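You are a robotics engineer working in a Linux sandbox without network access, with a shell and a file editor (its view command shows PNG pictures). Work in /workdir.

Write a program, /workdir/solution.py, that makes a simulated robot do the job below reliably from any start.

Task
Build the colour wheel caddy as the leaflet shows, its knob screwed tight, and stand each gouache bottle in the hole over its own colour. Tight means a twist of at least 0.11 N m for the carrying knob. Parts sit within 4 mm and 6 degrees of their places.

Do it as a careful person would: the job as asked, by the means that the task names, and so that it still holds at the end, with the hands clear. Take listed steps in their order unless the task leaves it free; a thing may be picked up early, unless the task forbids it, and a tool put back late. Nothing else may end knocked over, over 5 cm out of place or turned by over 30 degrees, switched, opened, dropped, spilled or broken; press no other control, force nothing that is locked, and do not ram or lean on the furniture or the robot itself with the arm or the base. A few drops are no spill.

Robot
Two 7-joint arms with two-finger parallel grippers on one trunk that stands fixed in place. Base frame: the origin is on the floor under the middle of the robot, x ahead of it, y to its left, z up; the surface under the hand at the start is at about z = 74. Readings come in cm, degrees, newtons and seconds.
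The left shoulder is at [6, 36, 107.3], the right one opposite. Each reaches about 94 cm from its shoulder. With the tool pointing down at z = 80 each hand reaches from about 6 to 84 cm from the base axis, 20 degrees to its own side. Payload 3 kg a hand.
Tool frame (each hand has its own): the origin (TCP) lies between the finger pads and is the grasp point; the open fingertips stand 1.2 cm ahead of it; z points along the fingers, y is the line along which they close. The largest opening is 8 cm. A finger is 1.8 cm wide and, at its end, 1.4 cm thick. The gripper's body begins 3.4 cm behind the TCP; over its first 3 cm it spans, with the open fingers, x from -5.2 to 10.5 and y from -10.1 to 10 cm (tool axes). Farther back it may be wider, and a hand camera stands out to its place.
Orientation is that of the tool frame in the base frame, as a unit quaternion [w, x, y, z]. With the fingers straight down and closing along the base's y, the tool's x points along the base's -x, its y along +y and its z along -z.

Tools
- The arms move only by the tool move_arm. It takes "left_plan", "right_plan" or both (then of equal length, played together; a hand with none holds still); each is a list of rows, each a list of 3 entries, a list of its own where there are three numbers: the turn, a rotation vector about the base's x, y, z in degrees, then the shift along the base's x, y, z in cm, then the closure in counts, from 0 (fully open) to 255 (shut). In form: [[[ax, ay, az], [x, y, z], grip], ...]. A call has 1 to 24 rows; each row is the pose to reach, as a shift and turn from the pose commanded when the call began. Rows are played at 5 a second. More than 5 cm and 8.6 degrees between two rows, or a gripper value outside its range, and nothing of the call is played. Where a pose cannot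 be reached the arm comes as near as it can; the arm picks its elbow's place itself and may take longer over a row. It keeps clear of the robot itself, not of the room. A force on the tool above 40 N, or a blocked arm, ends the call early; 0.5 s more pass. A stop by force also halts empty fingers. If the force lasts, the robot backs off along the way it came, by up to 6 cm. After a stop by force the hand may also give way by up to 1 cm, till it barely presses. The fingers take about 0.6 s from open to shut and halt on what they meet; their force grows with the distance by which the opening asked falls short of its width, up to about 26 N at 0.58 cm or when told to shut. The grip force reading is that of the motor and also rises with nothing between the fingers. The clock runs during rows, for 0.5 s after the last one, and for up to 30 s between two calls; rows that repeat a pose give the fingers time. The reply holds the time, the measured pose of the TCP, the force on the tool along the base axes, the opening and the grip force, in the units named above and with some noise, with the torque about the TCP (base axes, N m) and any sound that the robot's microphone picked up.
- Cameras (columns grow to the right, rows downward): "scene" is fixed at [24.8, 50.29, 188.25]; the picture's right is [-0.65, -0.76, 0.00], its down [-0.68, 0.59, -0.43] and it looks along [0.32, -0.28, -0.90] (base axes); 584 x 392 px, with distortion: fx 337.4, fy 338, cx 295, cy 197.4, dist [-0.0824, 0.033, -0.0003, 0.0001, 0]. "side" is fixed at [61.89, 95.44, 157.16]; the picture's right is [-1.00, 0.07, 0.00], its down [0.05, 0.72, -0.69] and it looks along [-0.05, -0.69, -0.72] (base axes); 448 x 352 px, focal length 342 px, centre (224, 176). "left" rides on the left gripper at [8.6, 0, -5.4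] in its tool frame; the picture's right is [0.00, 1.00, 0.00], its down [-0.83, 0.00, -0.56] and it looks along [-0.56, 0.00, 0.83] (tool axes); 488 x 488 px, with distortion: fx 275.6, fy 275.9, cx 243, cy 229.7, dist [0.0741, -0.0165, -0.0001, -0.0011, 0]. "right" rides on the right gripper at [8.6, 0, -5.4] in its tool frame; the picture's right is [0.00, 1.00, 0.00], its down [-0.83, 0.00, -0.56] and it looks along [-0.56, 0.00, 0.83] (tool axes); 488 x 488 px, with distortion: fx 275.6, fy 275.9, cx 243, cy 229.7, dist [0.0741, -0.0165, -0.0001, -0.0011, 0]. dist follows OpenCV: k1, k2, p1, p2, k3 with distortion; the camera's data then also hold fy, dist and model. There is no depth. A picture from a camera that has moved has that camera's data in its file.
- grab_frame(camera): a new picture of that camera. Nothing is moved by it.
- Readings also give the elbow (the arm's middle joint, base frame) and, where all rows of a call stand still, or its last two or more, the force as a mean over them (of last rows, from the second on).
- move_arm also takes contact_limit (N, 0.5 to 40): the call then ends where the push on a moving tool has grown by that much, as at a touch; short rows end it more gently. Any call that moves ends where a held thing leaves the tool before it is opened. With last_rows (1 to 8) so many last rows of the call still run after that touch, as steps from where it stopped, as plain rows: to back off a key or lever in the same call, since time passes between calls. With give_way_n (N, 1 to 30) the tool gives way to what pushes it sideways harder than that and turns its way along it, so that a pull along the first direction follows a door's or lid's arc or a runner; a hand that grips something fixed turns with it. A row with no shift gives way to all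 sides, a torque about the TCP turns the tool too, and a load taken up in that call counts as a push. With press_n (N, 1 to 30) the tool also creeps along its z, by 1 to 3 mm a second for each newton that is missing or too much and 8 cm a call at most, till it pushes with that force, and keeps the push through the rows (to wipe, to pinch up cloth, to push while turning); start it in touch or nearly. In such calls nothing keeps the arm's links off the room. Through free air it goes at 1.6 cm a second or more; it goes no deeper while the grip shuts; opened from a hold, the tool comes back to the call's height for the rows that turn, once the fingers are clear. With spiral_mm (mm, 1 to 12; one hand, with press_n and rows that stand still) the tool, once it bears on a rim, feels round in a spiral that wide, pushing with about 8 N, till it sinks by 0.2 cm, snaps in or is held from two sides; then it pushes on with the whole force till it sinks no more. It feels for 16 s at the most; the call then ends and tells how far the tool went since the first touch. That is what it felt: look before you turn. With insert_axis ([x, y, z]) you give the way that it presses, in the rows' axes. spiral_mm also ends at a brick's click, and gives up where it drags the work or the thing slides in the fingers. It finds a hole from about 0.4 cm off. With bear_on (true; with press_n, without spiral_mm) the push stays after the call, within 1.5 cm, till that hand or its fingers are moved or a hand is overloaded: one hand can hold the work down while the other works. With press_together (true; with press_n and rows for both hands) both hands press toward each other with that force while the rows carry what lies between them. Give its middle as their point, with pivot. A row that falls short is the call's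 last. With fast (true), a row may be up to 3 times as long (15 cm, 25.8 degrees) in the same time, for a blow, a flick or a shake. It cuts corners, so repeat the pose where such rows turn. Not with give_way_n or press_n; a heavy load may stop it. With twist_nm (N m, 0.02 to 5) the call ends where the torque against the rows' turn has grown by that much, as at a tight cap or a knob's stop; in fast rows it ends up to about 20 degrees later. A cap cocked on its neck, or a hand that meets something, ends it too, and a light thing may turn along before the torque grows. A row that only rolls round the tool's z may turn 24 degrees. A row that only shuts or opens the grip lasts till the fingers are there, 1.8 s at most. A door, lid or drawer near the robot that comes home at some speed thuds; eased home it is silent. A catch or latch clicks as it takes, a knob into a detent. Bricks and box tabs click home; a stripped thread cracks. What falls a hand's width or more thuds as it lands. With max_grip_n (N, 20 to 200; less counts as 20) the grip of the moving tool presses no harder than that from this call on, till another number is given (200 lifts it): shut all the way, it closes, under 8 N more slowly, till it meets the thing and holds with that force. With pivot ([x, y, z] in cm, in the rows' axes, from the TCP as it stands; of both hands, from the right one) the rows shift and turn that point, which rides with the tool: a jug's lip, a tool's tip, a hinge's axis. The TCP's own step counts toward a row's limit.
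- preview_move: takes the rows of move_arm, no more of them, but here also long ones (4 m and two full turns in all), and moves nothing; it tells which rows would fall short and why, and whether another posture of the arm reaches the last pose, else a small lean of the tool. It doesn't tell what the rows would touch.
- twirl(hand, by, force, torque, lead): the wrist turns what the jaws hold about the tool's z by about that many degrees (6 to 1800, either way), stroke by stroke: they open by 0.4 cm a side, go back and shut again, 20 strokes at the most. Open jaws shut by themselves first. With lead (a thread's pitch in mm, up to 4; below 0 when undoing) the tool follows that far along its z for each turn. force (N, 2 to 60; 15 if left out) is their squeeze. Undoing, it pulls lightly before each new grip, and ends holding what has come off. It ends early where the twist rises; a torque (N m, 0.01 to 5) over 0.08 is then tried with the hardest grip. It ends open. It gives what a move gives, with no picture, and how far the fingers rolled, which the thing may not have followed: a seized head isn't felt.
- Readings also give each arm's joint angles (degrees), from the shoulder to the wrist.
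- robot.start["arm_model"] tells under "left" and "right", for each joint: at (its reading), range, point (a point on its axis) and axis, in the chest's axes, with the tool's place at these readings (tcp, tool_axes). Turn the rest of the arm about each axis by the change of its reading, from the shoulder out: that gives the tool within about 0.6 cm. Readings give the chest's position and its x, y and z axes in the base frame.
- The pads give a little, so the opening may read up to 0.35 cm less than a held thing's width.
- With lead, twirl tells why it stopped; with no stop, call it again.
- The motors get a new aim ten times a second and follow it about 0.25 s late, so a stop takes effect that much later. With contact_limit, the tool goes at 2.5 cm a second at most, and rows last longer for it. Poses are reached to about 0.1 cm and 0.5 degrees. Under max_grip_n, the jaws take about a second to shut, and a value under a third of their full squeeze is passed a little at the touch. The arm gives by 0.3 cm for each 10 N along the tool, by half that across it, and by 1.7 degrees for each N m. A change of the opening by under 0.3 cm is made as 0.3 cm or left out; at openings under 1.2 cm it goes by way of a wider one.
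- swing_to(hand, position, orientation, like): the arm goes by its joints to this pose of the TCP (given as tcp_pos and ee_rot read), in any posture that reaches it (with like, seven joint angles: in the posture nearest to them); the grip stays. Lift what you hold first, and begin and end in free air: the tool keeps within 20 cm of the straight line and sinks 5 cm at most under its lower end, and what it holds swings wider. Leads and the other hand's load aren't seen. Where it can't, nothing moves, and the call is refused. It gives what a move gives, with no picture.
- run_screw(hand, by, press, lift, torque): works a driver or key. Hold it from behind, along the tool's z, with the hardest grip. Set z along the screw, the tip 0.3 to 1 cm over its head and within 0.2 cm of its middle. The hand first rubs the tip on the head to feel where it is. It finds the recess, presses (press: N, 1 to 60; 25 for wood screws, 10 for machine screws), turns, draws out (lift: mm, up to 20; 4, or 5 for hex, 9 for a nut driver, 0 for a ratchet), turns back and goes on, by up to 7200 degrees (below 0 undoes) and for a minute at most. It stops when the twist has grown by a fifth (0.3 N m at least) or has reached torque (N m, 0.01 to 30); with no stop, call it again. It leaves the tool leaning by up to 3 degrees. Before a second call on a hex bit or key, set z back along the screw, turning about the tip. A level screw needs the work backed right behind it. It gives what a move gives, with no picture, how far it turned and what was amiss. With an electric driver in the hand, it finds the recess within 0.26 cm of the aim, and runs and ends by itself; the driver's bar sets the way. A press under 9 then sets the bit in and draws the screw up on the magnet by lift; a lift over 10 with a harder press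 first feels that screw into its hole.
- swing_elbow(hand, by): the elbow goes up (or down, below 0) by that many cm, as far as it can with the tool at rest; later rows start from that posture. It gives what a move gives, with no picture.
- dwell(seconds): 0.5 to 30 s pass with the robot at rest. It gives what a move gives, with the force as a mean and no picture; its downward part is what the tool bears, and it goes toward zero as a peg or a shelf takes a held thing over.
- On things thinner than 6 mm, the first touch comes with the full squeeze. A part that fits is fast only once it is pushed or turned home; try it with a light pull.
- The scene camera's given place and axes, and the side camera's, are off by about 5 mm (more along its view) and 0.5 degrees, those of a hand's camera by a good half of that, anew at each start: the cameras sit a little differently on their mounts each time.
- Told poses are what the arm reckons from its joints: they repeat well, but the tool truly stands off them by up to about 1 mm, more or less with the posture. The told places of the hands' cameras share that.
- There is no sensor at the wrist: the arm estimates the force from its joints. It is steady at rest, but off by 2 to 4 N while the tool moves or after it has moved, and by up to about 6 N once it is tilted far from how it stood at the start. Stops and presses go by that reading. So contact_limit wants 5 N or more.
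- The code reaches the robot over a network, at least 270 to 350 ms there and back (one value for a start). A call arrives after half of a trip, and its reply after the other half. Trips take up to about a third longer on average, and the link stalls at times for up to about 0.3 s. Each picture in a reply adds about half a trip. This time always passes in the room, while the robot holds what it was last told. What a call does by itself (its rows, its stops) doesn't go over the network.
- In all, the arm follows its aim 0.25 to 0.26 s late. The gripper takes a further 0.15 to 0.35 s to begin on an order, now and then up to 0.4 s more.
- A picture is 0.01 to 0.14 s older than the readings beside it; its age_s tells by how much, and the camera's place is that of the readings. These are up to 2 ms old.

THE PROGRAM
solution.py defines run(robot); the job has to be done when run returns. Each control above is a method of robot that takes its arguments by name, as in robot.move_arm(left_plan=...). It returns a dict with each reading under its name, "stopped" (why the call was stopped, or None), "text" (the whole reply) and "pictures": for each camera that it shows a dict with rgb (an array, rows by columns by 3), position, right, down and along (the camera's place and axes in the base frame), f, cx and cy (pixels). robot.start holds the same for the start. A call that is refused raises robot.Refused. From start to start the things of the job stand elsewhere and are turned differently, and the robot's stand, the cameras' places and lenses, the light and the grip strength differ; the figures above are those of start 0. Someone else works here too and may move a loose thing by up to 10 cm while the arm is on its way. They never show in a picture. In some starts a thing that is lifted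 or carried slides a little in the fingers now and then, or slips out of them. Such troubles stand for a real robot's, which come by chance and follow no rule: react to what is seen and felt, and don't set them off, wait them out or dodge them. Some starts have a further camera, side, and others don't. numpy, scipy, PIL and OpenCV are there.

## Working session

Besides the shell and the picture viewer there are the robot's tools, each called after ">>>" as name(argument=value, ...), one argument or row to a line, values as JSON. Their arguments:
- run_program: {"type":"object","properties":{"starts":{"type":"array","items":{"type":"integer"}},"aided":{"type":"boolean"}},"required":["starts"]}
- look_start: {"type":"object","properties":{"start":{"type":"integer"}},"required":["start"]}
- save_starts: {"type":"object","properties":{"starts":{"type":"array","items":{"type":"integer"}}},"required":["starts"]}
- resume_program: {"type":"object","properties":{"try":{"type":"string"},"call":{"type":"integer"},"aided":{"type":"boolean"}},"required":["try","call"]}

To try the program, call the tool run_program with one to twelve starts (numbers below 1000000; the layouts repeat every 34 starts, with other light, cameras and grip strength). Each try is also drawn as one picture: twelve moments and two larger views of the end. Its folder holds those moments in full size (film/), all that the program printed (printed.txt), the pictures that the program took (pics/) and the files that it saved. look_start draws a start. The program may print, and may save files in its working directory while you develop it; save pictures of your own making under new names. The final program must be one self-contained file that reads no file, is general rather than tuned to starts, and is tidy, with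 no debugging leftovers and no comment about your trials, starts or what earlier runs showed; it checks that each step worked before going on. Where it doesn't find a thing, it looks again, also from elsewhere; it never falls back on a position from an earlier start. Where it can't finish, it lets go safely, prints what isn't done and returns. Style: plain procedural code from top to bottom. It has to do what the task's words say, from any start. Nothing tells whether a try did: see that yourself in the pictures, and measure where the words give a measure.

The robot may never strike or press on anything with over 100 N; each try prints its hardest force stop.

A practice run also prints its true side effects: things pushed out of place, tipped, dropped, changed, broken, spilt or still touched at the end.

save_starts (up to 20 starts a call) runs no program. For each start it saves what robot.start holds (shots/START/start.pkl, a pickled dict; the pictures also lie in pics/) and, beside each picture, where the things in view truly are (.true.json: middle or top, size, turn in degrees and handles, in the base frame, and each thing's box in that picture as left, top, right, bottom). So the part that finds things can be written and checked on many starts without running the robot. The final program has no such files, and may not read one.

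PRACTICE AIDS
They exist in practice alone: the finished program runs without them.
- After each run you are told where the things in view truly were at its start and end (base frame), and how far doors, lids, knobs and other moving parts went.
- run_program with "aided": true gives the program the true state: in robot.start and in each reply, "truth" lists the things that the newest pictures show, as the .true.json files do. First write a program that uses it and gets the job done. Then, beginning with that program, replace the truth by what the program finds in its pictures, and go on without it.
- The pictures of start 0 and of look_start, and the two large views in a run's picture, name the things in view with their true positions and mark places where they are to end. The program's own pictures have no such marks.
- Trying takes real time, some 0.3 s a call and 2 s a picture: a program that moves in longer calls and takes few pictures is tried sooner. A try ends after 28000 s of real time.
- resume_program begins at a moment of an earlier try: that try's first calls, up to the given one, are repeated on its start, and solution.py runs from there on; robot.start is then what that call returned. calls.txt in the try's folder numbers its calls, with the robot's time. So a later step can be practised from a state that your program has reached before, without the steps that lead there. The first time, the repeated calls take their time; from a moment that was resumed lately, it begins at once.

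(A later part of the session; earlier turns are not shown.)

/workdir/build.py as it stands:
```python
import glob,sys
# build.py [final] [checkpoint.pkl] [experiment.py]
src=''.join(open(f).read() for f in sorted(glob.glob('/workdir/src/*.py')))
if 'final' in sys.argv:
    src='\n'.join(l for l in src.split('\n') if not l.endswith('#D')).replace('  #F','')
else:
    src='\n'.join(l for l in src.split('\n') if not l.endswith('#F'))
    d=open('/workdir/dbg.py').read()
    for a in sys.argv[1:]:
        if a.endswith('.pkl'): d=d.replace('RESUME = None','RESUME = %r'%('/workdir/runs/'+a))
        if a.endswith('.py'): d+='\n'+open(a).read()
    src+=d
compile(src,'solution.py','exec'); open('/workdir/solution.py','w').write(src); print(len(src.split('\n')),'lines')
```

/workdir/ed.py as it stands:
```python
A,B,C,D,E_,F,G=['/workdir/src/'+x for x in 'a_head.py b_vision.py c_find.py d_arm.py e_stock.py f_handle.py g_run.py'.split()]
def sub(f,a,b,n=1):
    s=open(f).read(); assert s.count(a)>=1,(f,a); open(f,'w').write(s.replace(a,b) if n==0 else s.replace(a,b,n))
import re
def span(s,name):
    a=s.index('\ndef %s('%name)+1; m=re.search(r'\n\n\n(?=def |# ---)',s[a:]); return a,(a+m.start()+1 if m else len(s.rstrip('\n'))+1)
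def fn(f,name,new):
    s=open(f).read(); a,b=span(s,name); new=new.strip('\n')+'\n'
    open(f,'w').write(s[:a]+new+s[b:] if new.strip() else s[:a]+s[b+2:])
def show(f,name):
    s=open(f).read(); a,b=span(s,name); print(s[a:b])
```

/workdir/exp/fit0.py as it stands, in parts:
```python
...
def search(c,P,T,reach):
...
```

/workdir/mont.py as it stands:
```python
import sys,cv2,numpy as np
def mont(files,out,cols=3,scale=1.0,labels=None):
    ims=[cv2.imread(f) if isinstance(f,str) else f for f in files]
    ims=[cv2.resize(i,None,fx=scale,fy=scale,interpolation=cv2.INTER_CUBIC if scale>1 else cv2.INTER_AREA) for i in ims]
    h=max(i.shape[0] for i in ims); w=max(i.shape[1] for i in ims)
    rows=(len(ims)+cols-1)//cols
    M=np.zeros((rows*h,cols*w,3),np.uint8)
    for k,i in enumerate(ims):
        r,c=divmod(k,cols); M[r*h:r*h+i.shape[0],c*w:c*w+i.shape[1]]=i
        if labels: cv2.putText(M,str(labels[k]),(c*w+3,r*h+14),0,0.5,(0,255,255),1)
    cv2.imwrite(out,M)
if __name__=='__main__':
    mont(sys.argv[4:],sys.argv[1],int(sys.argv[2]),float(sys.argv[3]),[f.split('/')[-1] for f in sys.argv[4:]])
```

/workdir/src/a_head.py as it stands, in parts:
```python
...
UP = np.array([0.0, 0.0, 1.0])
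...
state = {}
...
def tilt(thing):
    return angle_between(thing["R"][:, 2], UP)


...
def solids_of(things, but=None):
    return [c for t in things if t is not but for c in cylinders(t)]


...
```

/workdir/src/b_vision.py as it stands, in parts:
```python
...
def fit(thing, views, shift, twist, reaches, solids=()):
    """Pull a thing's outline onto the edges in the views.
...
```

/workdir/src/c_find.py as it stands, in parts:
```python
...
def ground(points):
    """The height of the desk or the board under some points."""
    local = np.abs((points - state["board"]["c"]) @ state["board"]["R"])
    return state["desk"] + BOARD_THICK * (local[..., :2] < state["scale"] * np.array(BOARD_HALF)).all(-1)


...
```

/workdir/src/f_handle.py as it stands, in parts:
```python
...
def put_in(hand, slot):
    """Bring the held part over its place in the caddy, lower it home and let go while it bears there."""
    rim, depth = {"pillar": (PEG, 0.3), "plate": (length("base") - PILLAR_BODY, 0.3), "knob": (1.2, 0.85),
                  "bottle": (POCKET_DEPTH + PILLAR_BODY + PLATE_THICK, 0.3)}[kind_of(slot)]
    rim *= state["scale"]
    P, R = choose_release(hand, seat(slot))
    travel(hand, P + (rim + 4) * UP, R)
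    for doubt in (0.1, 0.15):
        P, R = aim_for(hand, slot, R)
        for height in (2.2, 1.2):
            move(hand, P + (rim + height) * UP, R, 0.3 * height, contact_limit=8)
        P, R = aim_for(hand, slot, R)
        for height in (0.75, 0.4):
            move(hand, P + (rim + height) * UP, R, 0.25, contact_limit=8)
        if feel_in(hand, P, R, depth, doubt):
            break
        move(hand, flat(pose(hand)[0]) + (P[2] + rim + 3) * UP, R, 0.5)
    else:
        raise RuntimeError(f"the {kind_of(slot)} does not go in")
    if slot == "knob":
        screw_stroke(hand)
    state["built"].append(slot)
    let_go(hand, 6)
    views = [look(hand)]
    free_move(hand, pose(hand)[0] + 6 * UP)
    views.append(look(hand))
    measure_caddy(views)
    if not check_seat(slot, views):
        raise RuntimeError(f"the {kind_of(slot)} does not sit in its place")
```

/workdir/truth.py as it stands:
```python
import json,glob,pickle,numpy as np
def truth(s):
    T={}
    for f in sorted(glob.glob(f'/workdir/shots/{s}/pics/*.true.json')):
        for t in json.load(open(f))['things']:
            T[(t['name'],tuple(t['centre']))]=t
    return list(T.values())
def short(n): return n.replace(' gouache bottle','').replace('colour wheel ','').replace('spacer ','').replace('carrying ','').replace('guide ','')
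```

```bash
cd /workdir && cat src/c_find.py
```

```text
# ---------------------------------------------------------------- plan views

def plan_view(view, z, cells):
    """A picture as it falls on the level z within a window of the grid, and the trust in each cell."""
    points = GRID[cells][2::5, 2::5] + z * UP
    size = GRID[cells].shape[1::-1]
    uv = cv2.resize(project(view, points).astype(np.float32), size)
    steep = cv2.resize(np.maximum(unit(camera(view)[0] - points)[..., 2], 0).astype(np.float32), size)
    shown = cv2.erode(sample(open_part(view), uv), np.ones((3, 3))) > 0.99
    return sample(view["image"], uv), shown * steep ** 3


def window(centre, reach):
    lo = np.clip((centre[:2] - reach - GRID[0, 0, :2]) / CELL, 0, np.array(GRID.shape[:2]) - 10).astype(int) // 5 * 5
    hi = np.minimum(lo + int(2 * reach / CELL) // 5 * 5, np.array(GRID.shape[:2]) // 5 * 5)
    return slice(lo[0], hi[0]), slice(lo[1], hi[1])


def view_window(view):
    origin, axes = camera(view)
    return window(origin + 10 * unit(flat(axes[2])), 36)


def fuse(views, z, feature):
    """The mean over the views of a feature of their plan views at the level z."""
    total, trust = None, np.full(GRID.shape[:2], 0.05, np.float32)
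    for view in views:
        cells = view_window(view)
        image, weight = plan_view(view, z, cells)
        value = feature(image, view)
        if total is None:
            total = np.zeros(GRID.shape[:2] + value.shape[2:], value.dtype)
        total[cells] += (value.T * weight.T).T
        trust[cells] += weight
    return (total.T / trust.T).T


def edges(image, view=None):
    """Edge strength from 0 to 1, with twice the angle of the edge's normal as its phase."""
    image = cv2.GaussianBlur(image, (0, 0), 0.6)
    g = (cv2.Sobel(image, -1, 0, 1) + 1j * cv2.Sobel(image, -1, 1, 0)) / 8
    square = g[..., 0] ** 2 + g[..., 1] ** 2 + g[..., 2] ** 2
    return (square / (np.abs(square) + 50)).astype(np.complex64)


def blur(field, width):
    if np.iscomplexobj(field):
        return blur(field.real, width) + 1j * blur(field.imag, width)
    return cv2.GaussianBlur(field, (0, 0), width / CELL)


def hue_of(rgb, hand):
    """Hue, saturation and value, with the camera's colour cast taken out."""
    balanced = (rgb / state["white"][hand]).astype(np.float32)
    return np.moveaxis(cv2.cvtColor(balanced.reshape(len(rgb), -1, 3), cv2.COLOR_RGB2HSV).reshape(rgb.shape), -1, 0)


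def ramp(x, lo, hi):
    return np.clip((x - lo) / (hi - lo), 0, 1)


def likeness(rgb, hand, paint):
    """From 0 to 1, how much pixels look like a paint, the white of a label or the knob's navy."""
    hue, saturation, value = hue_of(rgb, hand)
    if paint == "white":
        return ramp(saturation, 0.4, 0.25)
    if paint == "wood":
        return ramp(np.abs(wrap(hue - 34)), 24, 16) * ramp(saturation, 0.18, 0.28) * ramp(saturation, 0.9, 0.8)
    if paint == "navy":
        bluish = ramp(value, 0.55, 0.4) * ramp(np.abs(wrap(hue - 245)), 75, 45) * ramp(saturation, 0.66, 0.56)
        return np.maximum(bluish, ramp(value, 0.36, 0.28) * ramp(saturation, 0.33, 0.23))
    off = np.abs(wrap(hue - HUE[paint]))
    if HUE[paint] < 60:
        return ramp(off, 18, 10) * ramp(saturation + 0.1 * (paint == "red"), 0.58, 0.72)
    return ramp(off, 28, 16) * ramp(saturation, 0.3, 0.45)


def respond(field, points, weights):
    """At each cell, the weighted sum of a field over offsets; complex fields match by phase."""
    cells = np.round(points[:, :2] / CELL).astype(int)
    half = np.abs(cells).max()
    kernel = np.zeros((2 * half + 1, 2 * half + 1), np.complex64)
    np.add.at(kernel, tuple((cells + half).T), weights)
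    parts = [(field.real, kernel.real)] + [(field.imag, kernel.imag)] * np.iscomplexobj(field)
    return sum(cv2.filter2D(np.float32(f), -1, np.float32(k), borderType=cv2.BORDER_CONSTANT) for f, k in parts)


def edge_response(field, points, tangents):
    return respond(field, points, -np.exp(2j * np.radians(heading(tangents))) / len(points))


def paint_field(views, z, paint):
    return fuse(views, z, lambda image, view: np.float32(likeness(image, view["hand"], paint)))


def ring_response(views, floor, height, radii):
    """How well rings of these radii show at a height over the floor."""
    points, tangents = (np.concatenate(p) for p in zip(*(circle([0, 0, 0], r * state["scale"], 32) for r in radii)))
    return sum((floor == z) * edge_response(fuse(views, z + height * state["scale"], edges), points, tangents)
               for z in np.unique(floor[np.isfinite(floor)]))


def patch(x0, x1, y0, y1):
    return np.array([(x, y, 0) for x in np.arange(x0, x1, CELL) for y in np.arange(y0, y1, CELL)])


def peaks(response, yaws, count, apart, floor=0.0):
    """The best places of a response over some yaws, as (value, place on the floor, yaw)."""
    best, best_yaw = np.full(GRID.shape[:2], -9.0), np.zeros(GRID.shape[:2])
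    for yaw in yaws:
        value = response(turn([0, 0, yaw]))
        best_yaw[value > best] = yaw
        best = np.maximum(best, value)
    floor = np.broadcast_to(floor, best.shape)
    best, found = np.where(np.isfinite(floor), best, -9.0), []
    while len(found) < count and best.max() > -9:
        i, j = np.unravel_index(best.argmax(), best.shape)
        found.append((best[i, j], GRID[i, j] + floor[i, j] * UP, best_yaw[i, j]))
        cv2.circle(best, (int(j), int(i)), int(apart / CELL), -9.0, -1)
    return found


def nearest_views(views, point, count):
    views = [v for v in views if sees(v, point + polar(2, np.arange(4) * 90.0)).sum() > 1]
    return sorted(views, key=lambda v: norm(camera(v)[0] - point))[:count]


def best_fit(seeds, views, *how, **more):
    return max((fit(seed, views, *how, **more) for seed in seeds), key=lambda t: t["score"])


def seen_colours(views, points, solids=()):
    """For each view its hand and the colours of those points that it shows."""
    return [(v["hand"], sample(v["image"], project(v, points))[sees(v, points, solids)]) for v in views]


def mean_likeness(colours, paint):
    values = [likeness(rgb, hand, paint) for hand, rgb in colours if len(rgb)]
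    return np.concatenate(values).mean() if values else 0.0


# ---------------------------------------------------------------- finding the base and the furniture

def find_base(views):
    def wheel_phase(image, view):
        hue, saturation, _ = hue_of(image, view["hand"])
        sector = np.interp(hue, [*HUE.values(), HUE["red"] + 360], np.arange(9), left=0)
        return (ramp(saturation, 0.25, 0.5) * np.exp(2j * np.pi * sector / 8)).astype(np.complex64)

    z = state["desk"] + BOARD_THICK + BASE_THICK
    field, ring = fuse(views, z, wheel_phase), patch(-10, 10, -10, 10)
    ring = ring[(norm(ring) > 4.5) & (norm(ring) < 10)]
    phase = np.exp(1j * np.radians(heading(ring))) / len(ring)
    _, place, yaw = peaks(lambda R: respond(field, ring @ R.T, phase), np.arange(0, 360, 9), 1, 1)[0]
    views = nearest_views(views, place + z * UP, 6)
    if not views:
        return None
    seeds = [make("base", place + z * UP, turn([0, 0, yaw + more])) for more in (-12, 0, 12)]
    base = best_fit(seeds, views, 2, [0, 0, 10], (14, 10, 6, 4, 3))
    spots = [seen_colours(views, point_on(base, polar(9.4, 45 * k + np.array([-10.0, 0, 10])))) for k in range(8)]
    match = [np.mean([mean_likeness(spots[(k + n) % 8], paint) for k, paint in enumerate(HUE)]) for n in range(8)]
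    return dict(base, R=turn([0, 0, 45 * np.argmax(match)]) @ base["R"]) if max(match) > 0.5 else None


def calibrate(hand, views, base, first):
    """Find the mount of a hand's camera, its colour cast and, the first time, the common scale from pictures of the base."""
    sights = [(view, fit(base, [view], 2, 5, (10, 6, 4, 3, 2, 1.5, 1.5))) for view in views]
    sights = [(view, in_tool(t, camera(view)[0], view["R"])) for view, t in sights if t["seen"] > 200 and t["score"] > 0.65]
    spread = np.r_[np.full(6, 0.4), 0.1, np.full(3, 3.0), 0.2, 0.2, 9]

    def misses(x):
        """x holds the mount's shift and turn, the scale's growth, and the base's shift and turn."""
        mount, growth, axes = turn(x[3:6]), 1 + first * x[6], turn(x[10:]) @ base["R"]
        places = [v["P"] + v["R"] @ (CAMERA_AT + x[:3] + growth * mount @ t["c"]) - base["c"] - x[7:10] for v, t in sights]
        turns = [turn_vector(v["R"] @ mount @ t["R"] @ axes.T) for v, t in sights]
        return np.r_[np.ravel(places) / 0.04, np.ravel(turns) / 0.1, x / spread]

    best = least_squares(misses, np.zeros(13))
    if len(sights) < 4 or np.abs(best.fun).max() > 10:
        raise RuntimeError("the base could not be measured")
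    state["eye"][hand], state["calibrated"][hand] = best.x[:6], True
    state["scale"] *= 1 + first * best.x[6]
    base = dict(base, c=base["c"] + best.x[7:10], R=turn(best.x[12] * UP) @ base["R"])
    note("calibrated", hand, base["c"], "score %.2f" % np.abs(best.fun).max(), len(sights), state["eye"][hand], state["scale"], truth_error(base))  #D
    disc = seen_colours(views, point_on(base, polar(2, np.arange(16) * 22.5)))
    state["white"][hand] = np.percentile(np.concatenate([rgb for _, rgb in disc]), 65, axis=0)
    return base


def find_board(views, field):
    """The board shows by four edges that end at its corners, and by the row of holders on it."""
    points, tangents = outline("board", 100 * UP)
    beyond, along = np.r_[points - 8 * tangents, points + 8 * tangents], np.r_[tangents, tangents]
    outside, scale = (np.abs(beyond[:, :2]) > np.add(BOARD_HALF, 1)).any(1), state["scale"]
    holders = HOLDERS_AT + patch(-HOLDERS_HALF[0], HOLDERS_HALF[0], -HOLDERS_HALF[1], HOLDERS_HALF[1])

    def response(R):
        return (edge_response(field, scale * points @ R.T, tangents @ R.T)
                - 0.6 * edge_response(field, scale * beyond[outside] @ R.T, along[outside] @ R.T)
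                + 0.6 * respond(np.abs(field), scale * holders @ R.T, 1 / len(holders)))

    floor = np.where(norm(flat(GRID - state["base"]["c"])) < 30, state["desk"] + BOARD_THICK, np.inf)
    _, place, yaw = peaks(response, np.arange(-16, 16.1, 0.8), 1, 1, floor)[0]
    return fit(make("board", place, turn([0, 0, yaw])), views, [1, 1, 0], [0, 0, 1], (6, 4, 3))


def find_furniture(views):
    """The board, the leaflet behind it, and the ends of the desk as seen from the board."""
    field = fuse(views, state["desk"] + BOARD_THICK / 2, edges)
    wide = blur(field, 0.3)
    board = state["board"] = find_board(views, wide)
    R, behind = board["R"], (GRID - board["c"]) @ board["R"][:, 0] > state["scale"] * BOARD_HALF[0] + 0.8
    foot, ends = line([0, -LEAFLET_HALF, 0], [0, LEAFLET_HALF, 0], 100), patch(-0.2, 0.3, -27, 27)
    ends, face = ends[np.abs(ends[:, 1]) > LEAFLET_HALF + 0.5], patch(0, 6, -LEAFLET_HALF, LEAFLET_HALF)
    response = (edge_response(wide, foot[0] @ R.T, foot[1] @ R.T) - 0.5 * respond(np.abs(wide), ends @ R.T, 1 / len(ends))
                + respond(np.abs(wide), face @ R.T, 1 / len(face)) - respond(np.abs(wide), -face @ R.T, 0.3 / len(face)))
    _, place, _ = peaks(lambda R: response, [0], 1, 1, np.where(behind, state["desk"], np.inf))[0]
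    leaflet = make("leaflet", place, R @ turn([0, LEAFLET_LEAN, 0]))
    state["leaflet"] = fit(leaflet, views, [1, 2, 0], [0, 3, 1], (12, 8, 4, 2))
    across = np.float32((-field * np.exp(-2j * np.radians(heading(R[:, 0])))).real)
    offsets, ends = np.arange(BOARD_HALF[1] + 8, 75, 0.25), []
    for side in (-1, 1):
        lines = board["c"] + np.arange(-35, 15)[:, None, None] * R[:, 0] + side * offsets[:, None] * R[:, 1]
        strength = np.percentile(on_grid(cv2.dilate(across, np.ones((3, 3))), lines), 45, axis=0)
        ends.append(side * offsets[np.argmax(np.r_[strength[:-1], 1] > 0.4)])
    state["desk ends"] = ends


def on_grid(field, points):
    return sample(field, (points[..., :2] - GRID[0, 0, :2])[..., ::-1] / CELL)


def ground(points):
    """The height of the desk or the board under some points."""
    local = np.abs((points - state["board"]["c"]) @ state["board"]["R"])
    return state["desk"] + BOARD_THICK * (local[..., :2] < state["scale"] * np.array(BOARD_HALF)).all(-1)


def leaflet_distance(points):
    leaflet = state["leaflet"]
    half = np.array([10, LEAFLET_HALF, LEAFLET_TALL / 2 + 3])
    return box_distance(points, leaflet["c"] + leaflet["R"] @ [10, 0, LEAFLET_TALL / 2 - 3], leaflet["R"], half)


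def holder_distance(points):
    return box_distance(points, point_on(state["board"], HOLDERS_AT), state["board"]["R"], state["scale"] * HOLDERS_HALF)


def desk_floor(points=GRID):
    """The height of the desk or the board at some points; a floor is infinite where nothing can lie."""
    ahead, across, _ = np.moveaxis((points - state["board"]["c"]) @ state["board"]["R"], -1, 0)
    inside = (ahead > -DESK_FRONT) & (across > state["desk ends"][0] + 1) & (across < state["desk ends"][1] - 1)
    return np.where(inside & (leaflet_distance(flat(points) + (state["desk"] + 1) * UP) > 0.6), ground(points), np.inf)


def free_floor(floor, things, gap):
    """What the known things leave free of a floor."""
    points, free = GRID[::2, ::2], np.ones(GRID[::2, ::2].shape[:2], np.uint8)
    for foot, axis, height, radius, _ in solids_of(things):
        level = (foot + axis * height / 2)[2]
        if level > floor.min():
            free &= cylinder_distance(points + level * UP, foot, axis, height, radius) > gap
    return np.where(cv2.resize(free, GRID.shape[1::-1], interpolation=cv2.INTER_NEAREST), floor, np.inf)


def find_cloth(views, things):
    """A rough height map of the crumpled grey shirt with its green print."""
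    def crumpled(image, view):
        e, grey = edges(image), ramp(hue_of(image, view["hand"])[1], 0.24, 0.14)
        return np.float32((blur(np.abs(e), 1) - np.abs(blur(e, 1))) * np.maximum(grey, likeness(image, view["hand"], "green")))

    field = blur(fuse(views, state["desk"] + 2.5, crumpled), 0.4) * np.isfinite(free_floor(desk_floor(), things, 0.3))
    disc = cv2.getStructuringElement(cv2.MORPH_ELLIPSE, (13, 13))
    mask = cv2.morphologyEx(np.uint8(field > max(0.42 * blur(field, 3).max(), 0.04)), cv2.MORPH_OPEN, disc)
    count, labels, stats, _ = cv2.connectedComponentsWithStats(mask)
    heap = np.zeros_like(mask)
    if count > 1 and stats[1:, cv2.CC_STAT_AREA].max() * CELL ** 2 > 40:
        cells = np.argwhere(labels == 1 + stats[1:, cv2.CC_STAT_AREA].argmax())[:, ::-1]
        cv2.fillConvexPoly(heap, cv2.convexHull(np.int32(cells)), 1)
    state["cloth"] = np.float32(state["desk"] + np.minimum(1.2 * CELL * cv2.distanceTransform(heap, cv2.DIST_L2, 5), 10))


# ---------------------------------------------------------------- finding the loose things

def refine(seed, views, things, slack=0.6):
    """Fit a loose thing from a seed; one that stands upright keeps standing."""
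    views = nearest_views(views, middle(seed), 6)
    if not views:
        return dict(seed, score=0.0, seen=0)
    twist = 8 if abs(seed["R"][2, 2]) < 0.999 else [1, 1, 5] if seed["kind"] == "plate" else 0
    reach = slack * views[0]["f"][0] / norm(camera(views[0])[0] - middle(seed))
    reaches = [r for r in (reach, 0.7 * reach, 0.45 * reach, 0.25 * reach) if r > 2.5] + [2.5, 2, 2]
    return fit(seed, views, slack, twist, reaches, solids_of(things))


def polish(thing, views, things):
    """Refit a thing from seeds around it for as long as that betters the fit."""
    while thing["score"] < 0.68:
        along, centre = thing["R"][:, 2], middle(thing)
        if 30 < tilt(thing) < 150:
            nudges = [(0.9 * unit(flat(along)), 0), (0.5 * unit(np.cross(UP, along)), 0), (0, 13)]
        else:
            nudges = [(0.4 * thing["R"][:, 0], 0), (0.4 * thing["R"][:, 1], 0), (0.6 * along, 0)]
        seeds = [dict(thing, c=centre + k * shift + turn(k * yaw * UP) @ (thing["c"] - centre), R=turn(k * yaw * UP) @ thing["R"])
                 for shift, yaw in nudges for k in (-1, 1)]
        best = max((refine(seed, views, things, 0.45) for seed in seeds), key=lambda t: t["score"])
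        if best["score"] < thing["score"] + 0.04:
            break
        thing = best
    return thing


def side_colours(thing, views, things, lo, hi):
    """The colours on the near side of a round thing between two heights along its axis."""
    found = []
    for view in nearest_views(views, middle(thing), 6):
        eye = (camera(view)[0] - thing["c"]) @ thing["R"]
        radius = max(r for a, b, r in STACK[thing["kind"]] if a <= lo < b)
        local = (polar(radius, heading(eye) + np.array([-40.0, -20, 20, 40])) + np.linspace(lo, hi, 4)[:, None, None] * UP).reshape(-1, 3)
        found += seen_colours([view], point_on(thing, local[faces(thing["kind"], local, eye)]), solids_of(things))
    return found


def plate_match(C, R, views):
    """How well the outline of the plate's top lies on edges, for a batch of poses."""
    (points, tangents), total = outline("plate", 100 * UP), 0
    for view in views:
        field = blur(edges(view["image"]), 2 * CELL) * open_part(view)
        uv, ahead = (project(view, placed(C, R, state["scale"] * p)) for p in (points, points + 0.01 * tangents))
        phase = (unit(ahead - uv) @ [1j, 1]) ** 2
        total -= (sample(field.real, uv) * phase.real + sample(field.imag, uv) * phase.imag).mean(1)
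    return total


def leaning_plates(views, floor):
    """Likely poses of a plate that has fallen onto something, found from the top of its boss."""
    levels, responses = floor.min() + np.arange(2.8, 14, 0.6), []
    for z in levels:
        field = blur(fuse(views, z, edges), 0.1)
        rings = [edge_response(field, *circle([0, 0, 0], radius * state["scale"], 32)) for radius in (1.59, 0.433)]
        responses.append(np.sqrt(np.prod(np.maximum(rings, 0), axis=0)) * blur(paint_field(views, z, "wood"), 1) ** 2)
    tops = peaks(lambda R: np.max(responses, axis=0), [0], 10, 1.5, np.where(np.isfinite(floor), levels[np.argmax(responses, axis=0)], np.inf))
    leans = 25 * patch(-2.4, 2.5, -2.4, 2.5)
    R = np.concatenate([turn(leans[norm(leans) < 61]) @ turn([0, 0, yaw]) for yaw in range(0, 45, 5)])
    for _, top, _ in tops:
        C = top - BOSS * state["scale"] * R[:, :, 2]
        best = np.argmax(plate_match(C, R, nearest_views(views, top, 4)))
        yield make("plate", C[best], R[best])


def level_plates(views, floor):
    field = fuse(views, floor.min() + BOARD_THICK + PLATE_THICK, edges)
    points, tangents = outline("plate", 100 * UP)
    spots = peaks(lambda R: edge_response(field, state["scale"] * points @ R.T, tangents @ R.T), np.arange(0, 90, 3), 3, 5, floor)
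    return [make("plate", place + PLATE_THICK * UP, turn([0, 0, yaw])) for _, place, yaw in spots]


def find_plate(views, things):
    for seeds in (level_plates(views, free_floor(desk_floor(), things, 5)), leaning_plates(views, desk_floor())):
        plates = [refine(dict(seed, R=seed["R"] @ turn([0, 0, more])), views, things) for seed in seeds for more in (0, 45)]
        note("plates", [(p["c"].round(1), round(tilt(p)), round(p["score"], 2), p["seen"]) for p in plates])  #D
        plates = sorted((plate for plate in plates if plate["score"] > 0.55 and plate["seen"] > 200), key=lambda t: -t["score"])
        if plates:
            break
    return plates[:1]


def find_standing_bottles(views, things, floor):
    response, found = ring_response(views, floor, length("bottle"), (1.27, 0.89)), []
    for value, place, _ in peaks(lambda R: response, [0], 14, 2.5, free_floor(floor, things, 1)):
        bottle = refine(make("bottle", place), views, things + found, 0.4)
        cap = mean_likeness(side_colours(bottle, views, things + found, 8.3, 9.5), "white")
        if value > 0.25 and bottle["score"] > 0.5 and cap > 0.5 and abs(bottle["c"][2] - place[2]) < 0.9:
            found.append(bottle)
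    return found


def find_lying_bottle(views, things, floor, paint):
    field, scale = paint_field(views, floor.min() + 2.6, paint), state["scale"]
    zones = [(patch(-4.9, -3.9, -1.2, 1.3), 1), (patch(-0.6, 2.2, -1.2, 1.3), 0.7), (patch(-3.5, -1.2, -1, 1.1), -0.7),
             (patch(-6.6, -5.8, -1.2, 1.3), -0.5), (patch(-5, 2, 2.2, 2.8), -0.4), (patch(-5, 2, -2.7, -2.1), -0.4)]
    points = scale * np.concatenate([p for p, _ in zones])
    weights = np.concatenate([np.full(len(p), w / len(p)) for p, w in zones])
    best = dict(merit=0)
    for value, place, yaw in peaks(lambda R: respond(field, points @ R.T, weights), np.arange(0, 360, 12), 4, 3, free_floor(floor, things, 0.5)):
        if value < 0.25:
            break
        seeds = [lying("bottle", place + (1.58 * scale + 5 * np.sin(np.radians(rise))) * UP, yaw + more, rise)
                 for more, rise in ((0, 0), (-15, 5), (15, 5), (0, 14))]
        for bottle in (refine(seed, views, things, 0.9) for seed in seeds):
            foot = mean_likeness(side_colours(bottle, views, things, 0.3, 0.9), paint)
            label = mean_likeness(side_colours(bottle, views, things, 1.4, 3.6), "white")
            body = mean_likeness(side_colours(bottle, views, things, 4.6, 6.8), paint)
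            merit = bottle["score"] * foot * min(label / 0.6, 1) * (1 + body)
            if merit > best["merit"]:
                best = dict(bottle, merit=merit)
    return [polish(best, views, things)] if best["merit"] > 0.25 else []


def find_knob(views, things, floor):
    def merit(knob):
        return knob["score"] * mean_likeness(side_colours(knob, views, things, 0.4, 2) + side_colours(knob, views, things, 4.3, 5.8), "navy")

    scale, seeds, free = state["scale"], [], free_floor(floor, things, 0.5)
    for height in (2.2, 5.5):
        field = paint_field(views, floor.min() + height, "navy")
        for value, foot, _ in peaks(lambda R: blur(field, 1.2) - 2 * blur(field, 4.5), [0], 3, 5, free):
            if value > 0.15 and height < 3:
                seeds += [lying("knob", foot + 1.5 * scale * UP - polar(1.1, yaw), yaw, 10) for yaw in np.arange(0, 360, 20.0)]
            elif value > 0.15:
                seeds += [make("knob", foot), make("knob", foot + length("knob") * scale * UP, turn([180, 0, 0]))]
    fits = sorted((refine(seed, views, things, 0.9) for seed in seeds), key=merit)
    fits = sorted((polish(knob, views, things) for knob in fits[-3:]), key=merit)
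    note("knob merits", [(middle(k).round(1), round(tilt(k)), round(merit(k), 2)) for k in fits[-1:]])  #D
    return [knob for knob in fits[-1:] if merit(knob) > 0.35]


def find_pillars(views, things, floor):
    """Whatever looks like a pillar, standing or lying, the likeliest first."""
    scale, level, free = state["scale"], floor.min(), free_floor(floor, things, 0.7)
    sides, trust = np.zeros((2,) + GRID.shape[:2], np.float32), np.full(GRID.shape[:2], 0.1)
    for view in views:
        cells = view_window(view)
        points = GRID[cells] + (level + 3) * UP
        across = np.cross(UP, unit(flat(points - camera(view)[0])))
        slices = [plan_view(view, level + z, cells) for z in (1.9, 2.7, 3.5, 4.3)]
        weight = np.min([w for _, w in slices], axis=0)
        strength = np.zeros(GRID.shape[:2], np.float32)
        strength[cells] = (np.mean([edges(image) for image, _ in slices], axis=0) * np.exp(-2j * np.radians(heading(across)))).real
        for k, side in enumerate((-1, 1)):
            sides[k][cells] += weight * on_grid(strength, points + side * 0.75 * scale * across)
        trust[cells] += weight
    wood = [blur(paint_field(views, level + z, "wood"), 0.4) for z in (4.9, 1.2)]
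    cues = [sides.mean(0) / trust, ring_response(views, floor, 4.8, [0.75]), ring_response(views, floor, 5.6, [0.33])]
    standing = np.cbrt(np.prod(np.maximum(cues, 0), axis=0)) * wood[0]
    seeds = [make("pillar", place) for _, place, _ in peaks(lambda R: standing, [0], 18, 0.8, free)]
    holders = holder_distance(GRID + state["board"]["c"][2] * UP)
    bare = np.where(holders > 0, free_floor(floor, things, 0.3), np.inf)
    field = sum(fuse(views, z + 0.75 * scale, edges) * (bare == z) for z in np.unique(floor[np.isfinite(floor)]))
    flanks = [line([-1.9, y, 0], [1.9, y, 0], 16) for y in (-0.78, 0.78)]
    beyond, onward = (np.concatenate(p) for p in zip(*(line([3.6 * k, y, 0], [5.6 * k, y, 0], 8) for k in (-1, 1) for y in (-0.7, 0.7))))

    def lies(R):
        both = np.minimum(*(edge_response(field, scale * points @ R.T, tangents @ R.T) for points, tangents in flanks))
        return (both - np.maximum(edge_response(field, beyond @ R.T, onward @ R.T), 0)) * wood[1]

    spots = peaks(lies, np.arange(0, 180, 10), 14, 0.9, np.where(holders > 0.3, free, np.inf))
    seeds += [lying("pillar", place + 0.75 * scale * UP, yaw) for _, place, yaw in spots]
    fits, found = sorted((refine(seed, views, things, 0.4) for seed in seeds), key=lambda t: -t["score"]), []
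    for pillar in sorted((polish(t, views, things) if t["score"] > 0.2 else t for t in fits), key=lambda t: -t["score"]):
        if pillar["seen"] > 60 and all(norm(middle(pillar) - middle(other)) > 2.5 for other in found):
            found.append(pillar)
    return found


def bottle_hue(bottle, views, things):
    """The hue of a bottle's paint, from its painted bands and, where it stands, the dot on its cap."""
    colours = side_colours(bottle, views, things, 0.3, 0.9) + side_colours(bottle, views, things, 4.6, 6.8)
    if tilt(bottle) < 30:
        colours += seen_colours(nearest_views(views, middle(bottle), 6), point_on(bottle, circle([0, 0, 10], 0.4, 12)[0]), solids_of(things))
    hue, saturation, _ = np.concatenate([hue_of(rgb, hand) for hand, rgb in colours if len(rgb)] + [np.zeros((3, 1))], axis=1)
    weight = ramp(saturation, 0.35, 0.55) + 1e-6
    centre = max(np.arange(0, 360, 4), key=lambda h: weight[np.abs(wrap(hue - h)) < 12].sum())
    off = wrap(hue - centre)
    return centre + np.average(off, weights=weight * (np.abs(off) < 16) + 1e-9)
```

```bash
cd /workdir && cat > kn.py <<'E'
import glob,re,sys,numpy as np
rows=[]
for r in sorted(glob.glob('runs/0[234]*/log.txt')):
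    if r[5:8]<sys.argv[1]: continue
    on=False; out=[]; sc=None; desk=None
    for l in open(r):
        if 'calibrated' in l: sc=float(re.findall(r'\] ([\d.]+)',l)[-1] if 'TRUE' not in l else re.findall(r'\] ([\d.]+) TRUE',l)[0])
        if 'PLAN' in l:
            m=re.search(r'cost [\d.]+ None \[([^\]]*)\]',l)
            if m and 'knob' in l: desk=float(m.group(1).split()[2])
            on = re.search(r'PLAN knob.*cost [\d.]+ knob',l) is not None
            if on: out.append('|')
        if on and 'follow knob' in l: z=float(re.findall(r'\[([^\]]*)\]',l)[0].split()[2])
        if on and 'at grip' in l and sc and desk:
            dz=z+float(re.findall(r'\[([^\]]*)\]',l)[0].split()[2])-3.25*sc-desk
            m=re.search(r' e\[([^\]]*)\]',l)
            out.append('(s%.2f off %.2f true %s)'%(sc,dz,m.group(1).split()[2] if m else '-'))
        if on and ' feel ' in l and sc and desk:
            m=re.findall(r'\[([^\]]*)\]',l); out.append(m[1].split()[2]+'>%.2f'%(float(m[1].split()[2])-dz))
        if on and 'SLID' in l: out.append('S'+l.split('SLID')[1].split()[0])
    if out: print(r.split('/')[1],' '.join(out))
E
python3 kn.py 030
```

```text
031_start31 |
032_start113 | (s1.00 off 0.02 true 0.) 0.77>0.75
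032_start29 | (s0.99 off -0.05 true -0.08) 0.53>0.58
032_start33 | (s0.94 off 0.04 true -0.05) 0.42>0.38
032_start34 | (s1.00 off 0.15 true 0.11) 1.24>1.09 0.73>0.58
032_start38 | (s0.94 off 0.03 true -0.03) 0.46>0.43
032_start43 | (s0.97 off -0.02 true 0.01) 0.7>0.72
032_start46 | (s0.95 off 0.26 true 0.03) 0.86>0.60 0.85>0.59
032_start50 | (s0.94 off -0.04 true -0.07) | (s0.94 off 0.01 true -0.02) 0.54>0.53
032_start53 | (s1.00 off 0.03 true -0.05) 0.7>0.67
032_start54 | (s0.93 off 0.05 true 0.03) 0.47>0.42
032_start65 | (s0.98 off -0.03 true -0.14) 0.39>0.42
032_start96 | (s0.99 off 0.05 true 0.03) 0.51>0.46
033_start130 | (s0.99 off 0.19 true 0.01) 0.57>0.38
033_start35 | (s1.00 off 0.20 true 0.14) 0.74>0.54
033_start36 | (s0.93 off -0.06 true -0.17) 0.55>0.61
033_start37 | (s1.00 off -0.05 true -0.05) 0.71>0.76
033_start49 | (s0.96 off 0.04 true -0.06) 0.65>0.61
033_start68 | (s1.00 off 0.11 true 0.08) 0.75>0.64
033_start72 | (s0.94 off 0.27 true 0.21) 1.27>1.00 0.76>0.49
033_start76 | (s0.95 off 0.00 true -0.14) 0.38>0.38
033_start79 | (s1.00 off -0.03 true -0.06) 0.79>0.82
033_start80 | (s0.95 off -0.06 true -0.13) 0.75>0.81
033_start87 | (s1.00 off -0.05 true 0.02)
034_start142 | (s0.99 off 0.00 true -0.01) | (s0.99 off 0.34 true 0.32) | (s0.99 off -0.02 true -0.04) 0.58>0.60
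034_start154 | (s0.95 off -0.01 true 0.) | (s0.95 off 0.58 true -0.01)
034_start157 | (s0.99 off -0.02 true -0.12) | (s0.99 off 0.26 true 0.16)
035_start141 | (s0.99 off 0.06 true 0.04)
035_start145 | (s0.96 off 0.12 true 0.09) S0.27 | (s0.96 off 0.08 true 0.05) | (s0.96 off -0.02 true -0.05) 0.76>0.78
035_start158 | (s0.98 off 0.26 true 0.23) | (s0.98 off 0.17 true 0.15) | (s0.98 off 0.54 true -0.09) | (s0.98 off 0.55 true -0.08) 0.47>-0.08
036_start137 | (s1.00 off 0.02 true -0.1) | (s1.00 off 0.03 true -0.09) | (s1.00 off 0.03 true -0.1) 0.55>0.52
036_start138 | (s0.93 off 0.07 true 0.01) | (s0.93 off -0.03 true -0.09) | (s0.93 off 0.01 true -0.05) 0.52>0.51
036_start139 | (s1.00 off 0.00 true -0.03) | (s1.00 off -0.05 true -0.07) | (s1.00 off 0.76 true 0.14) 0.83>0.07
036_start150 | (s0.96 off 0.18 true 0.28) | (s0.96 off 0.18 true 0.28) | (s0.96 off 0.04 true 0.15) 0.68>0.64
036_start153 | (s0.97 off 0.36 true 0.29) | (s0.97 off 0.06 true -0.02) | (s0.97 off -0.05 true -0.11) 0.53>0.58
036_start154 | (s0.95 off -0.12 true -0.03) | (s0.95 off -0.09 true -0.) | (s0.95 off -0.07 true 0.02) 0.65>0.72
037_start149 |
038_start204 | (s1.00 off -0.23 true -) 0.57>0.80
038_start205 | (s1.00 off 0.21 true -) 0.77>0.56
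038_start206 | (s0.93 off 0.03 true -) 0.95>0.92 0.94>0.91 0.59>0.56
038_start207 | (s1.00 off -0.00 true -) 0.66>0.66
038_start208 | (s0.94 off -0.03 true -) 0.44>0.47
038_start209 | (s0.99 off 0.23 true -) 1.03>0.80 1.04>0.81 1.06>0.83 1.05>0.82 1.13>0.90 1.46>1.23 1.14>0.91 1.47>1.24 1.46>1.23 S0.28 0.9>0.67 0.88>0.65 0.89>0.66 0.89>0.66 0.9>0.67 0.89>0.66 1.19>0.96 1.25>1.02 1.23>1.00 | | (s0.99 off -0.00 true -) 0.77>0.77
038_start210 | (s1.00 off 0.15 true -) 1.2>1.05 1.2>1.05 1.2>1.05 1.19>1.04 1.16>1.01 0.85>0.70 0.86>0.71 0.88>0.73 0.88>0.73 S0.17 1.37>1.22 1.35>1.20 1.35>1.20 1.37>1.22 1.37>1.22 1.36>1.21 1.37>1.22 1.38>1.23 1.36>1.21 | (s1.00 off -0.06 true -) 0.64>0.70
038_start211 | (s0.98 off -0.01 true -) 0.49>0.50
038_start212 | (s0.95 off -0.02 true -) 0.5>0.52
038_start213 | (s0.96 off 0.14 true -) 0.74>0.60
038_start214 | (s0.96 off 0.03 true -) 0.47>0.44
038_start215 | (s1.00 off -0.10 true -) S1.92 0.69>0.79
```

```bash
cd /workdir && cat > kn2.py <<'E'
import glob,re,sys,numpy as np
E=[]
for r in sorted(glob.glob('runs/0[2345]*/log.txt')):
    if not sys.argv[1]<=r[5:8]<=sys.argv[2]: continue
    on=False
    for l in open(r):
        if 'PLAN' in l: on = re.search(r'PLAN knob.*tilt 0 .*cost [\d.]+ knob',l) is not None
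        m=re.search(r' e\[([^\]]*)\]',l)
        if on and 'at grip' in l and m: E.append([float(x) for x in m.group(1).split()])
E=np.array(E); print(len(E),E.mean(0),E.std(0)); print(np.c_[np.hypot(E[:,0],E[:,1]),E[:,2]].round(2).tolist())
E
python3 kn2.py 030 037
python3 - <<'E'
from ed import *
sub(C,'''    """Fit a loose thing from a seed; one that stands upright keeps standing."""''','''    """Fit a loose thing from a seed; one that stands upright keeps standing, the knob also at its height."""''')
sub(C,'''    return fit(seed, views, slack, twist, reaches, solids_of(things))
''','''    grounded = seed["kind"] == "knob" and tilt(seed) < 1 and abs(seed["c"][2] - ground(seed["c"])) < 0.01
    return fit(seed, views, [slack, slack, slack * (not grounded)], twist, reaches, solids_of(things))
''')
sub(F,'''"knob": (1.2, 0.85)''','''"knob": (1.2, 0.92 * state["scale"])''')
E
grep -n 'state\["desk"\] *=\|"desk"\] = \|desk=' src/*.py
```

```text
59 [-0.00254237 -0.0179661   0.01152542] [0.05309388 0.06878558 0.11658726]
[[0.09, -0.13], [0.08, 0.0], [0.06, -0.08], [0.11, -0.05], [0.08, 0.11], [0.04, -0.03], [0.05, 0.01], [0.09, 0.03], [0.14, -0.07], [0.03, -0.02], [0.12, -0.05], [0.07, 0.03], [0.03, -0.14], [0.07, 0.03], [0.01, 0.01], [0.19, 0.14], [0.06, -0.17], [0.04, -0.05], [0.04, -0.06], [0.09, 0.08], [0.13, 0.21], [0.01, -0.14], [0.11, -0.06], [0.1, -0.13], [0.04, 0.02], [0.09, -0.01], [0.2, 0.32], [0.07, -0.04], [0.01, 0.0], [0.03, -0.01], [0.01, -0.12], [0.07, 0.16], [0.04, 0.04], [0.16, 0.09], [0.11, 0.05], [0.03, -0.05], [0.16, 0.23], [0.09, 0.15], [0.04, -0.09], [0.03, -0.08], [0.09, -0.1], [0.08, -0.09], [0.06, -0.1], [0.04, 0.01], [0.06, -0.09], [0.09, -0.05], [0.01, -0.03], [0.04, -0.07], [0.1, 0.14], [0.11, 0.28], [0.07, 0.28], [0.01, 0.15], [0.2, 0.29], [0.04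, -0.02], [0.18, -0.11], [0.06, -0.03], [0.02, -0.0], [0.03, 0.02], [0.07, 0.07]]
src/e_stock.py:185:    state.update(base=None, leaflet=None, loose=[], tints={}, desk=DESK_HEIGHT, scale=0.97, eye={h: np.zeros(6) for h in HANDS},
src/e_stock.py:199:    state["base"], state["desk"] = base, base["c"][2] - BASE_THICK * state["scale"] - BOARD_THICK
```

```bash
cd /workdir && python3 - <<'E'
from ed import *
sub(C,'''    grounded = seed["kind"] == "knob" and tilt(seed) < 1 and abs(seed["c"][2] - ground(seed["c"])) < 0.01
    return fit(seed, views, [slack, slack, slack * (not grounded)], twist, reaches, solids_of(things))
''','''    gap = seed["c"][2] - ground(seed["c"])
    if seed["kind"] == "knob" and tilt(seed) < 1 and abs(gap) < 0.35:
        seed, slack = dict(seed, c=seed["c"] - gap * UP), [slack, slack, 0]
    return fit(seed, views, slack, twist, reaches, solids_of(things))
''')
sub(C,"keeps standing, the knob also at its height.","keeps standing, and the knob stays on the ground.")
E
python3 build.py; cat off.py
```

```text
2309 lines
import glob,pickle,sys,time
import numpy as np, cv2
from mont import mont
from truth import short
np.set_printoptions(precision=2,suppress=True,linewidth=170)
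for f in sorted(glob.glob('/workdir/src/*.py')): exec(compile(open(f).read(),f,'exec'))
exec(open('/workdir/dbg.py').read())
def note(*a,**k):
    if LOUD[0]: print(*a)
LOUD=[0]
def dump(*a): pass
def fresh():
    state.clear(); state.update(scale=0.97,eye={h:np.zeros(6) for h in HANDS},calibrated={h:False for h in HANDS})
def old(s):
    D=pickle.load(open(f'/workdir/runs/008_start{s}/views.pkl','rb')); fresh()
    return {k:make_view(v,v['hand'],v['width']) for k,v in D['V'].items()},D['truth']
def bgr(v): return np.clip(v['image'],0,255).astype(np.uint8)[:,:,::-1].copy()
def overlay(things,v,z=2,solids=(),crop=None):
    im=cv2.resize(bgr(v),None,fx=z,fy=z,interpolation=cv2.INTER_CUBIC); U=[]
    for t in things:
        p,_=visible_outline(t,v,solids)
        for u in project(v,point_on(t,p)): cv2.circle(im,tuple(np.round(u*z+(z-1)/2).astype(int)),1,(255,0,255),-1)
    if crop:
        u=(project(v,middle(things[0]))*z).astype(int); im=cv2.copyMakeBorder(im,crop,crop,crop,crop,0); u=np.clip(u,0,488*z); im=im[u[1]:u[1]+2*crop,u[0]:u[0]+2*crop]
    return im
def tget(T,n): return [t for t in T if n in t['name']]
def oldcal(s):
    V,T=old(s); c=pickle.load(open('/workdir/cal.pkl','rb'))[s]
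    state.update(eye=c['eye'],scale=c['scale'],calibrated={h:True for h in HANDS}); return V,T,c['base']
def rect(v,t,w=3,lo=-1,hi=11,res=50):
    a=t['R'][:,2]; n=unit(np.cross(a,camera(v)[0]-middle(t))); s=state['scale']
    Z,X=np.meshgrid(np.arange(hi*res,lo*res,-1)/res,np.arange(-w*res,w*res)/res,indexing='ij')
    im=np.clip(sample(v['image'],project(v,t['c']+s*(Z[...,None]*a+X[...,None]*n)),cv2.INTER_CUBIC),0,255).astype(np.uint8)[:,:,::-1].copy()
    for z in range(lo,hi+1):
        y=int((hi-z)*res); cv2.line(im,(0,y),(25,y),(0,255,255),1); cv2.line(im,(2*w*res-25,y),(2*w*res,y),(0,255,255),1); cv2.putText(im,str(z),(27,y+4),0,.4,(0,255,255))
    for x in np.arange(-w,w,.5): cv2.line(im,(int((x+w)*res),0),(int((x+w)*res),12),(0,255,255),1)
    return im
def axes_for(a): return turn_onto(UP,unit(a)) if angle_between(a,UP)<179 else turn([180,0,0])
def start_state():
    state.update(desk=74.0,white={h:np.array([215.,195,170]) for h in HANDS})
def boot(V):
    start_state(); vs=[v for k,v in V.items() if k!='up']
    b=find_base(vs)
    for h in HANDS: b=calibrate(h,[v for v in vs if v['hand']==h],b,h=='left')
    state['desk']=b['c'][2]-2.2*state['scale']-.6
    vs=[v for k,v in V.items() if k[0] in 'LR']
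    find_furniture(vs); return vs,b
def err(t,T):
    c=[x for x in T if t['kind'] in x['name']]; m=middle(t)+(.5*UP if t['kind']=='plate' else 0)
    x=min(c,key=lambda x:norm(m-x['centre'])); e=m-x['centre']
    return '%s e%s tilt %.0f/%d sc %.2f'%(short(x['name']),e,tilt(t),x['tilt'],t['score']) if norm(e)<2 else 'FALSE %s tilt %.0f sc %.2f'%(m,tilt(t),t['score'])
def allthings(s):
    V,T=old(s); vs,b=boot(V); th=[b]; th+=find_plate(vs,th); th+=find_standing_bottles(vs,th)
    for t in tget(T,'bottle'):
        if t['tilt']>5: th+=find_lying_bottle(vs,th,t['name'].split()[0])
    th+=find_knob(vs,th); th+=find_pillars(vs,th)[:4]
    return V,T,vs,th

def big(v):
    if isinstance(v,dict) and 'image' in v: return dict(v,image=np.float32(v['image']))
    return type(v)(big(x) for x in v) if isinstance(v,(list,tuple)) else v
def load(p):
    d,st,T=pickle.load(open('/workdir/runs/'+p,'rb')); state.clear(); state.update(st,cloth=np.zeros(GRID.shape[:2],np.float32)); DBG['truth']=T; return big(d)
def save(ims,c=4):
    while len(ims)%c: ims=ims+[0*ims[0]]
    cv2.imwrite('/workdir/v/m.png',np.vstack([np.hstack(ims[i:i+c]) for i in range(0,len(ims),c)]))
def ck(p):
    st,n=pickle.load(open('/workdir/runs/'+p,'rb')); state.clear(); state.update(st,cloth=np.float32(st['cloth']))
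import json,os,re
def views_of(run,a,b):
    looks=[]; w={'left':8,'right':8}
    for l in open(f'/workdir/runs/{run}/log.txt'):
        for m in re.finditer(r' ([lr]) \[[^]]*\] F \[[^]]*\] w ([0-9.]+)',l): w[{'l':'left','r':'right'}[m.group(1)]]=float(m.group(2))
        if ' look ' in l: looks.append((int(l[:5]),l.split()[-1],w[l.split()[-1]]))
    pics=sorted(glob.glob(f'/workdir/runs/{run}/pics/*.png'),key=lambda f:int(os.path.basename(f).split('_')[0]))[-len(looks):]
    return [make_view(dict(json.load(open(p[:-3]+'json')),rgb=cv2.imread(p)[:,:,::-1]),h,w) for (n,h,w),p in zip(looks,pics) if a<=n<=b]
def plan_img(V,z):
    return np.clip(fuse(V,z,lambda i,v:i),0,255).astype(np.uint8)[:,:,::-1].copy()
```

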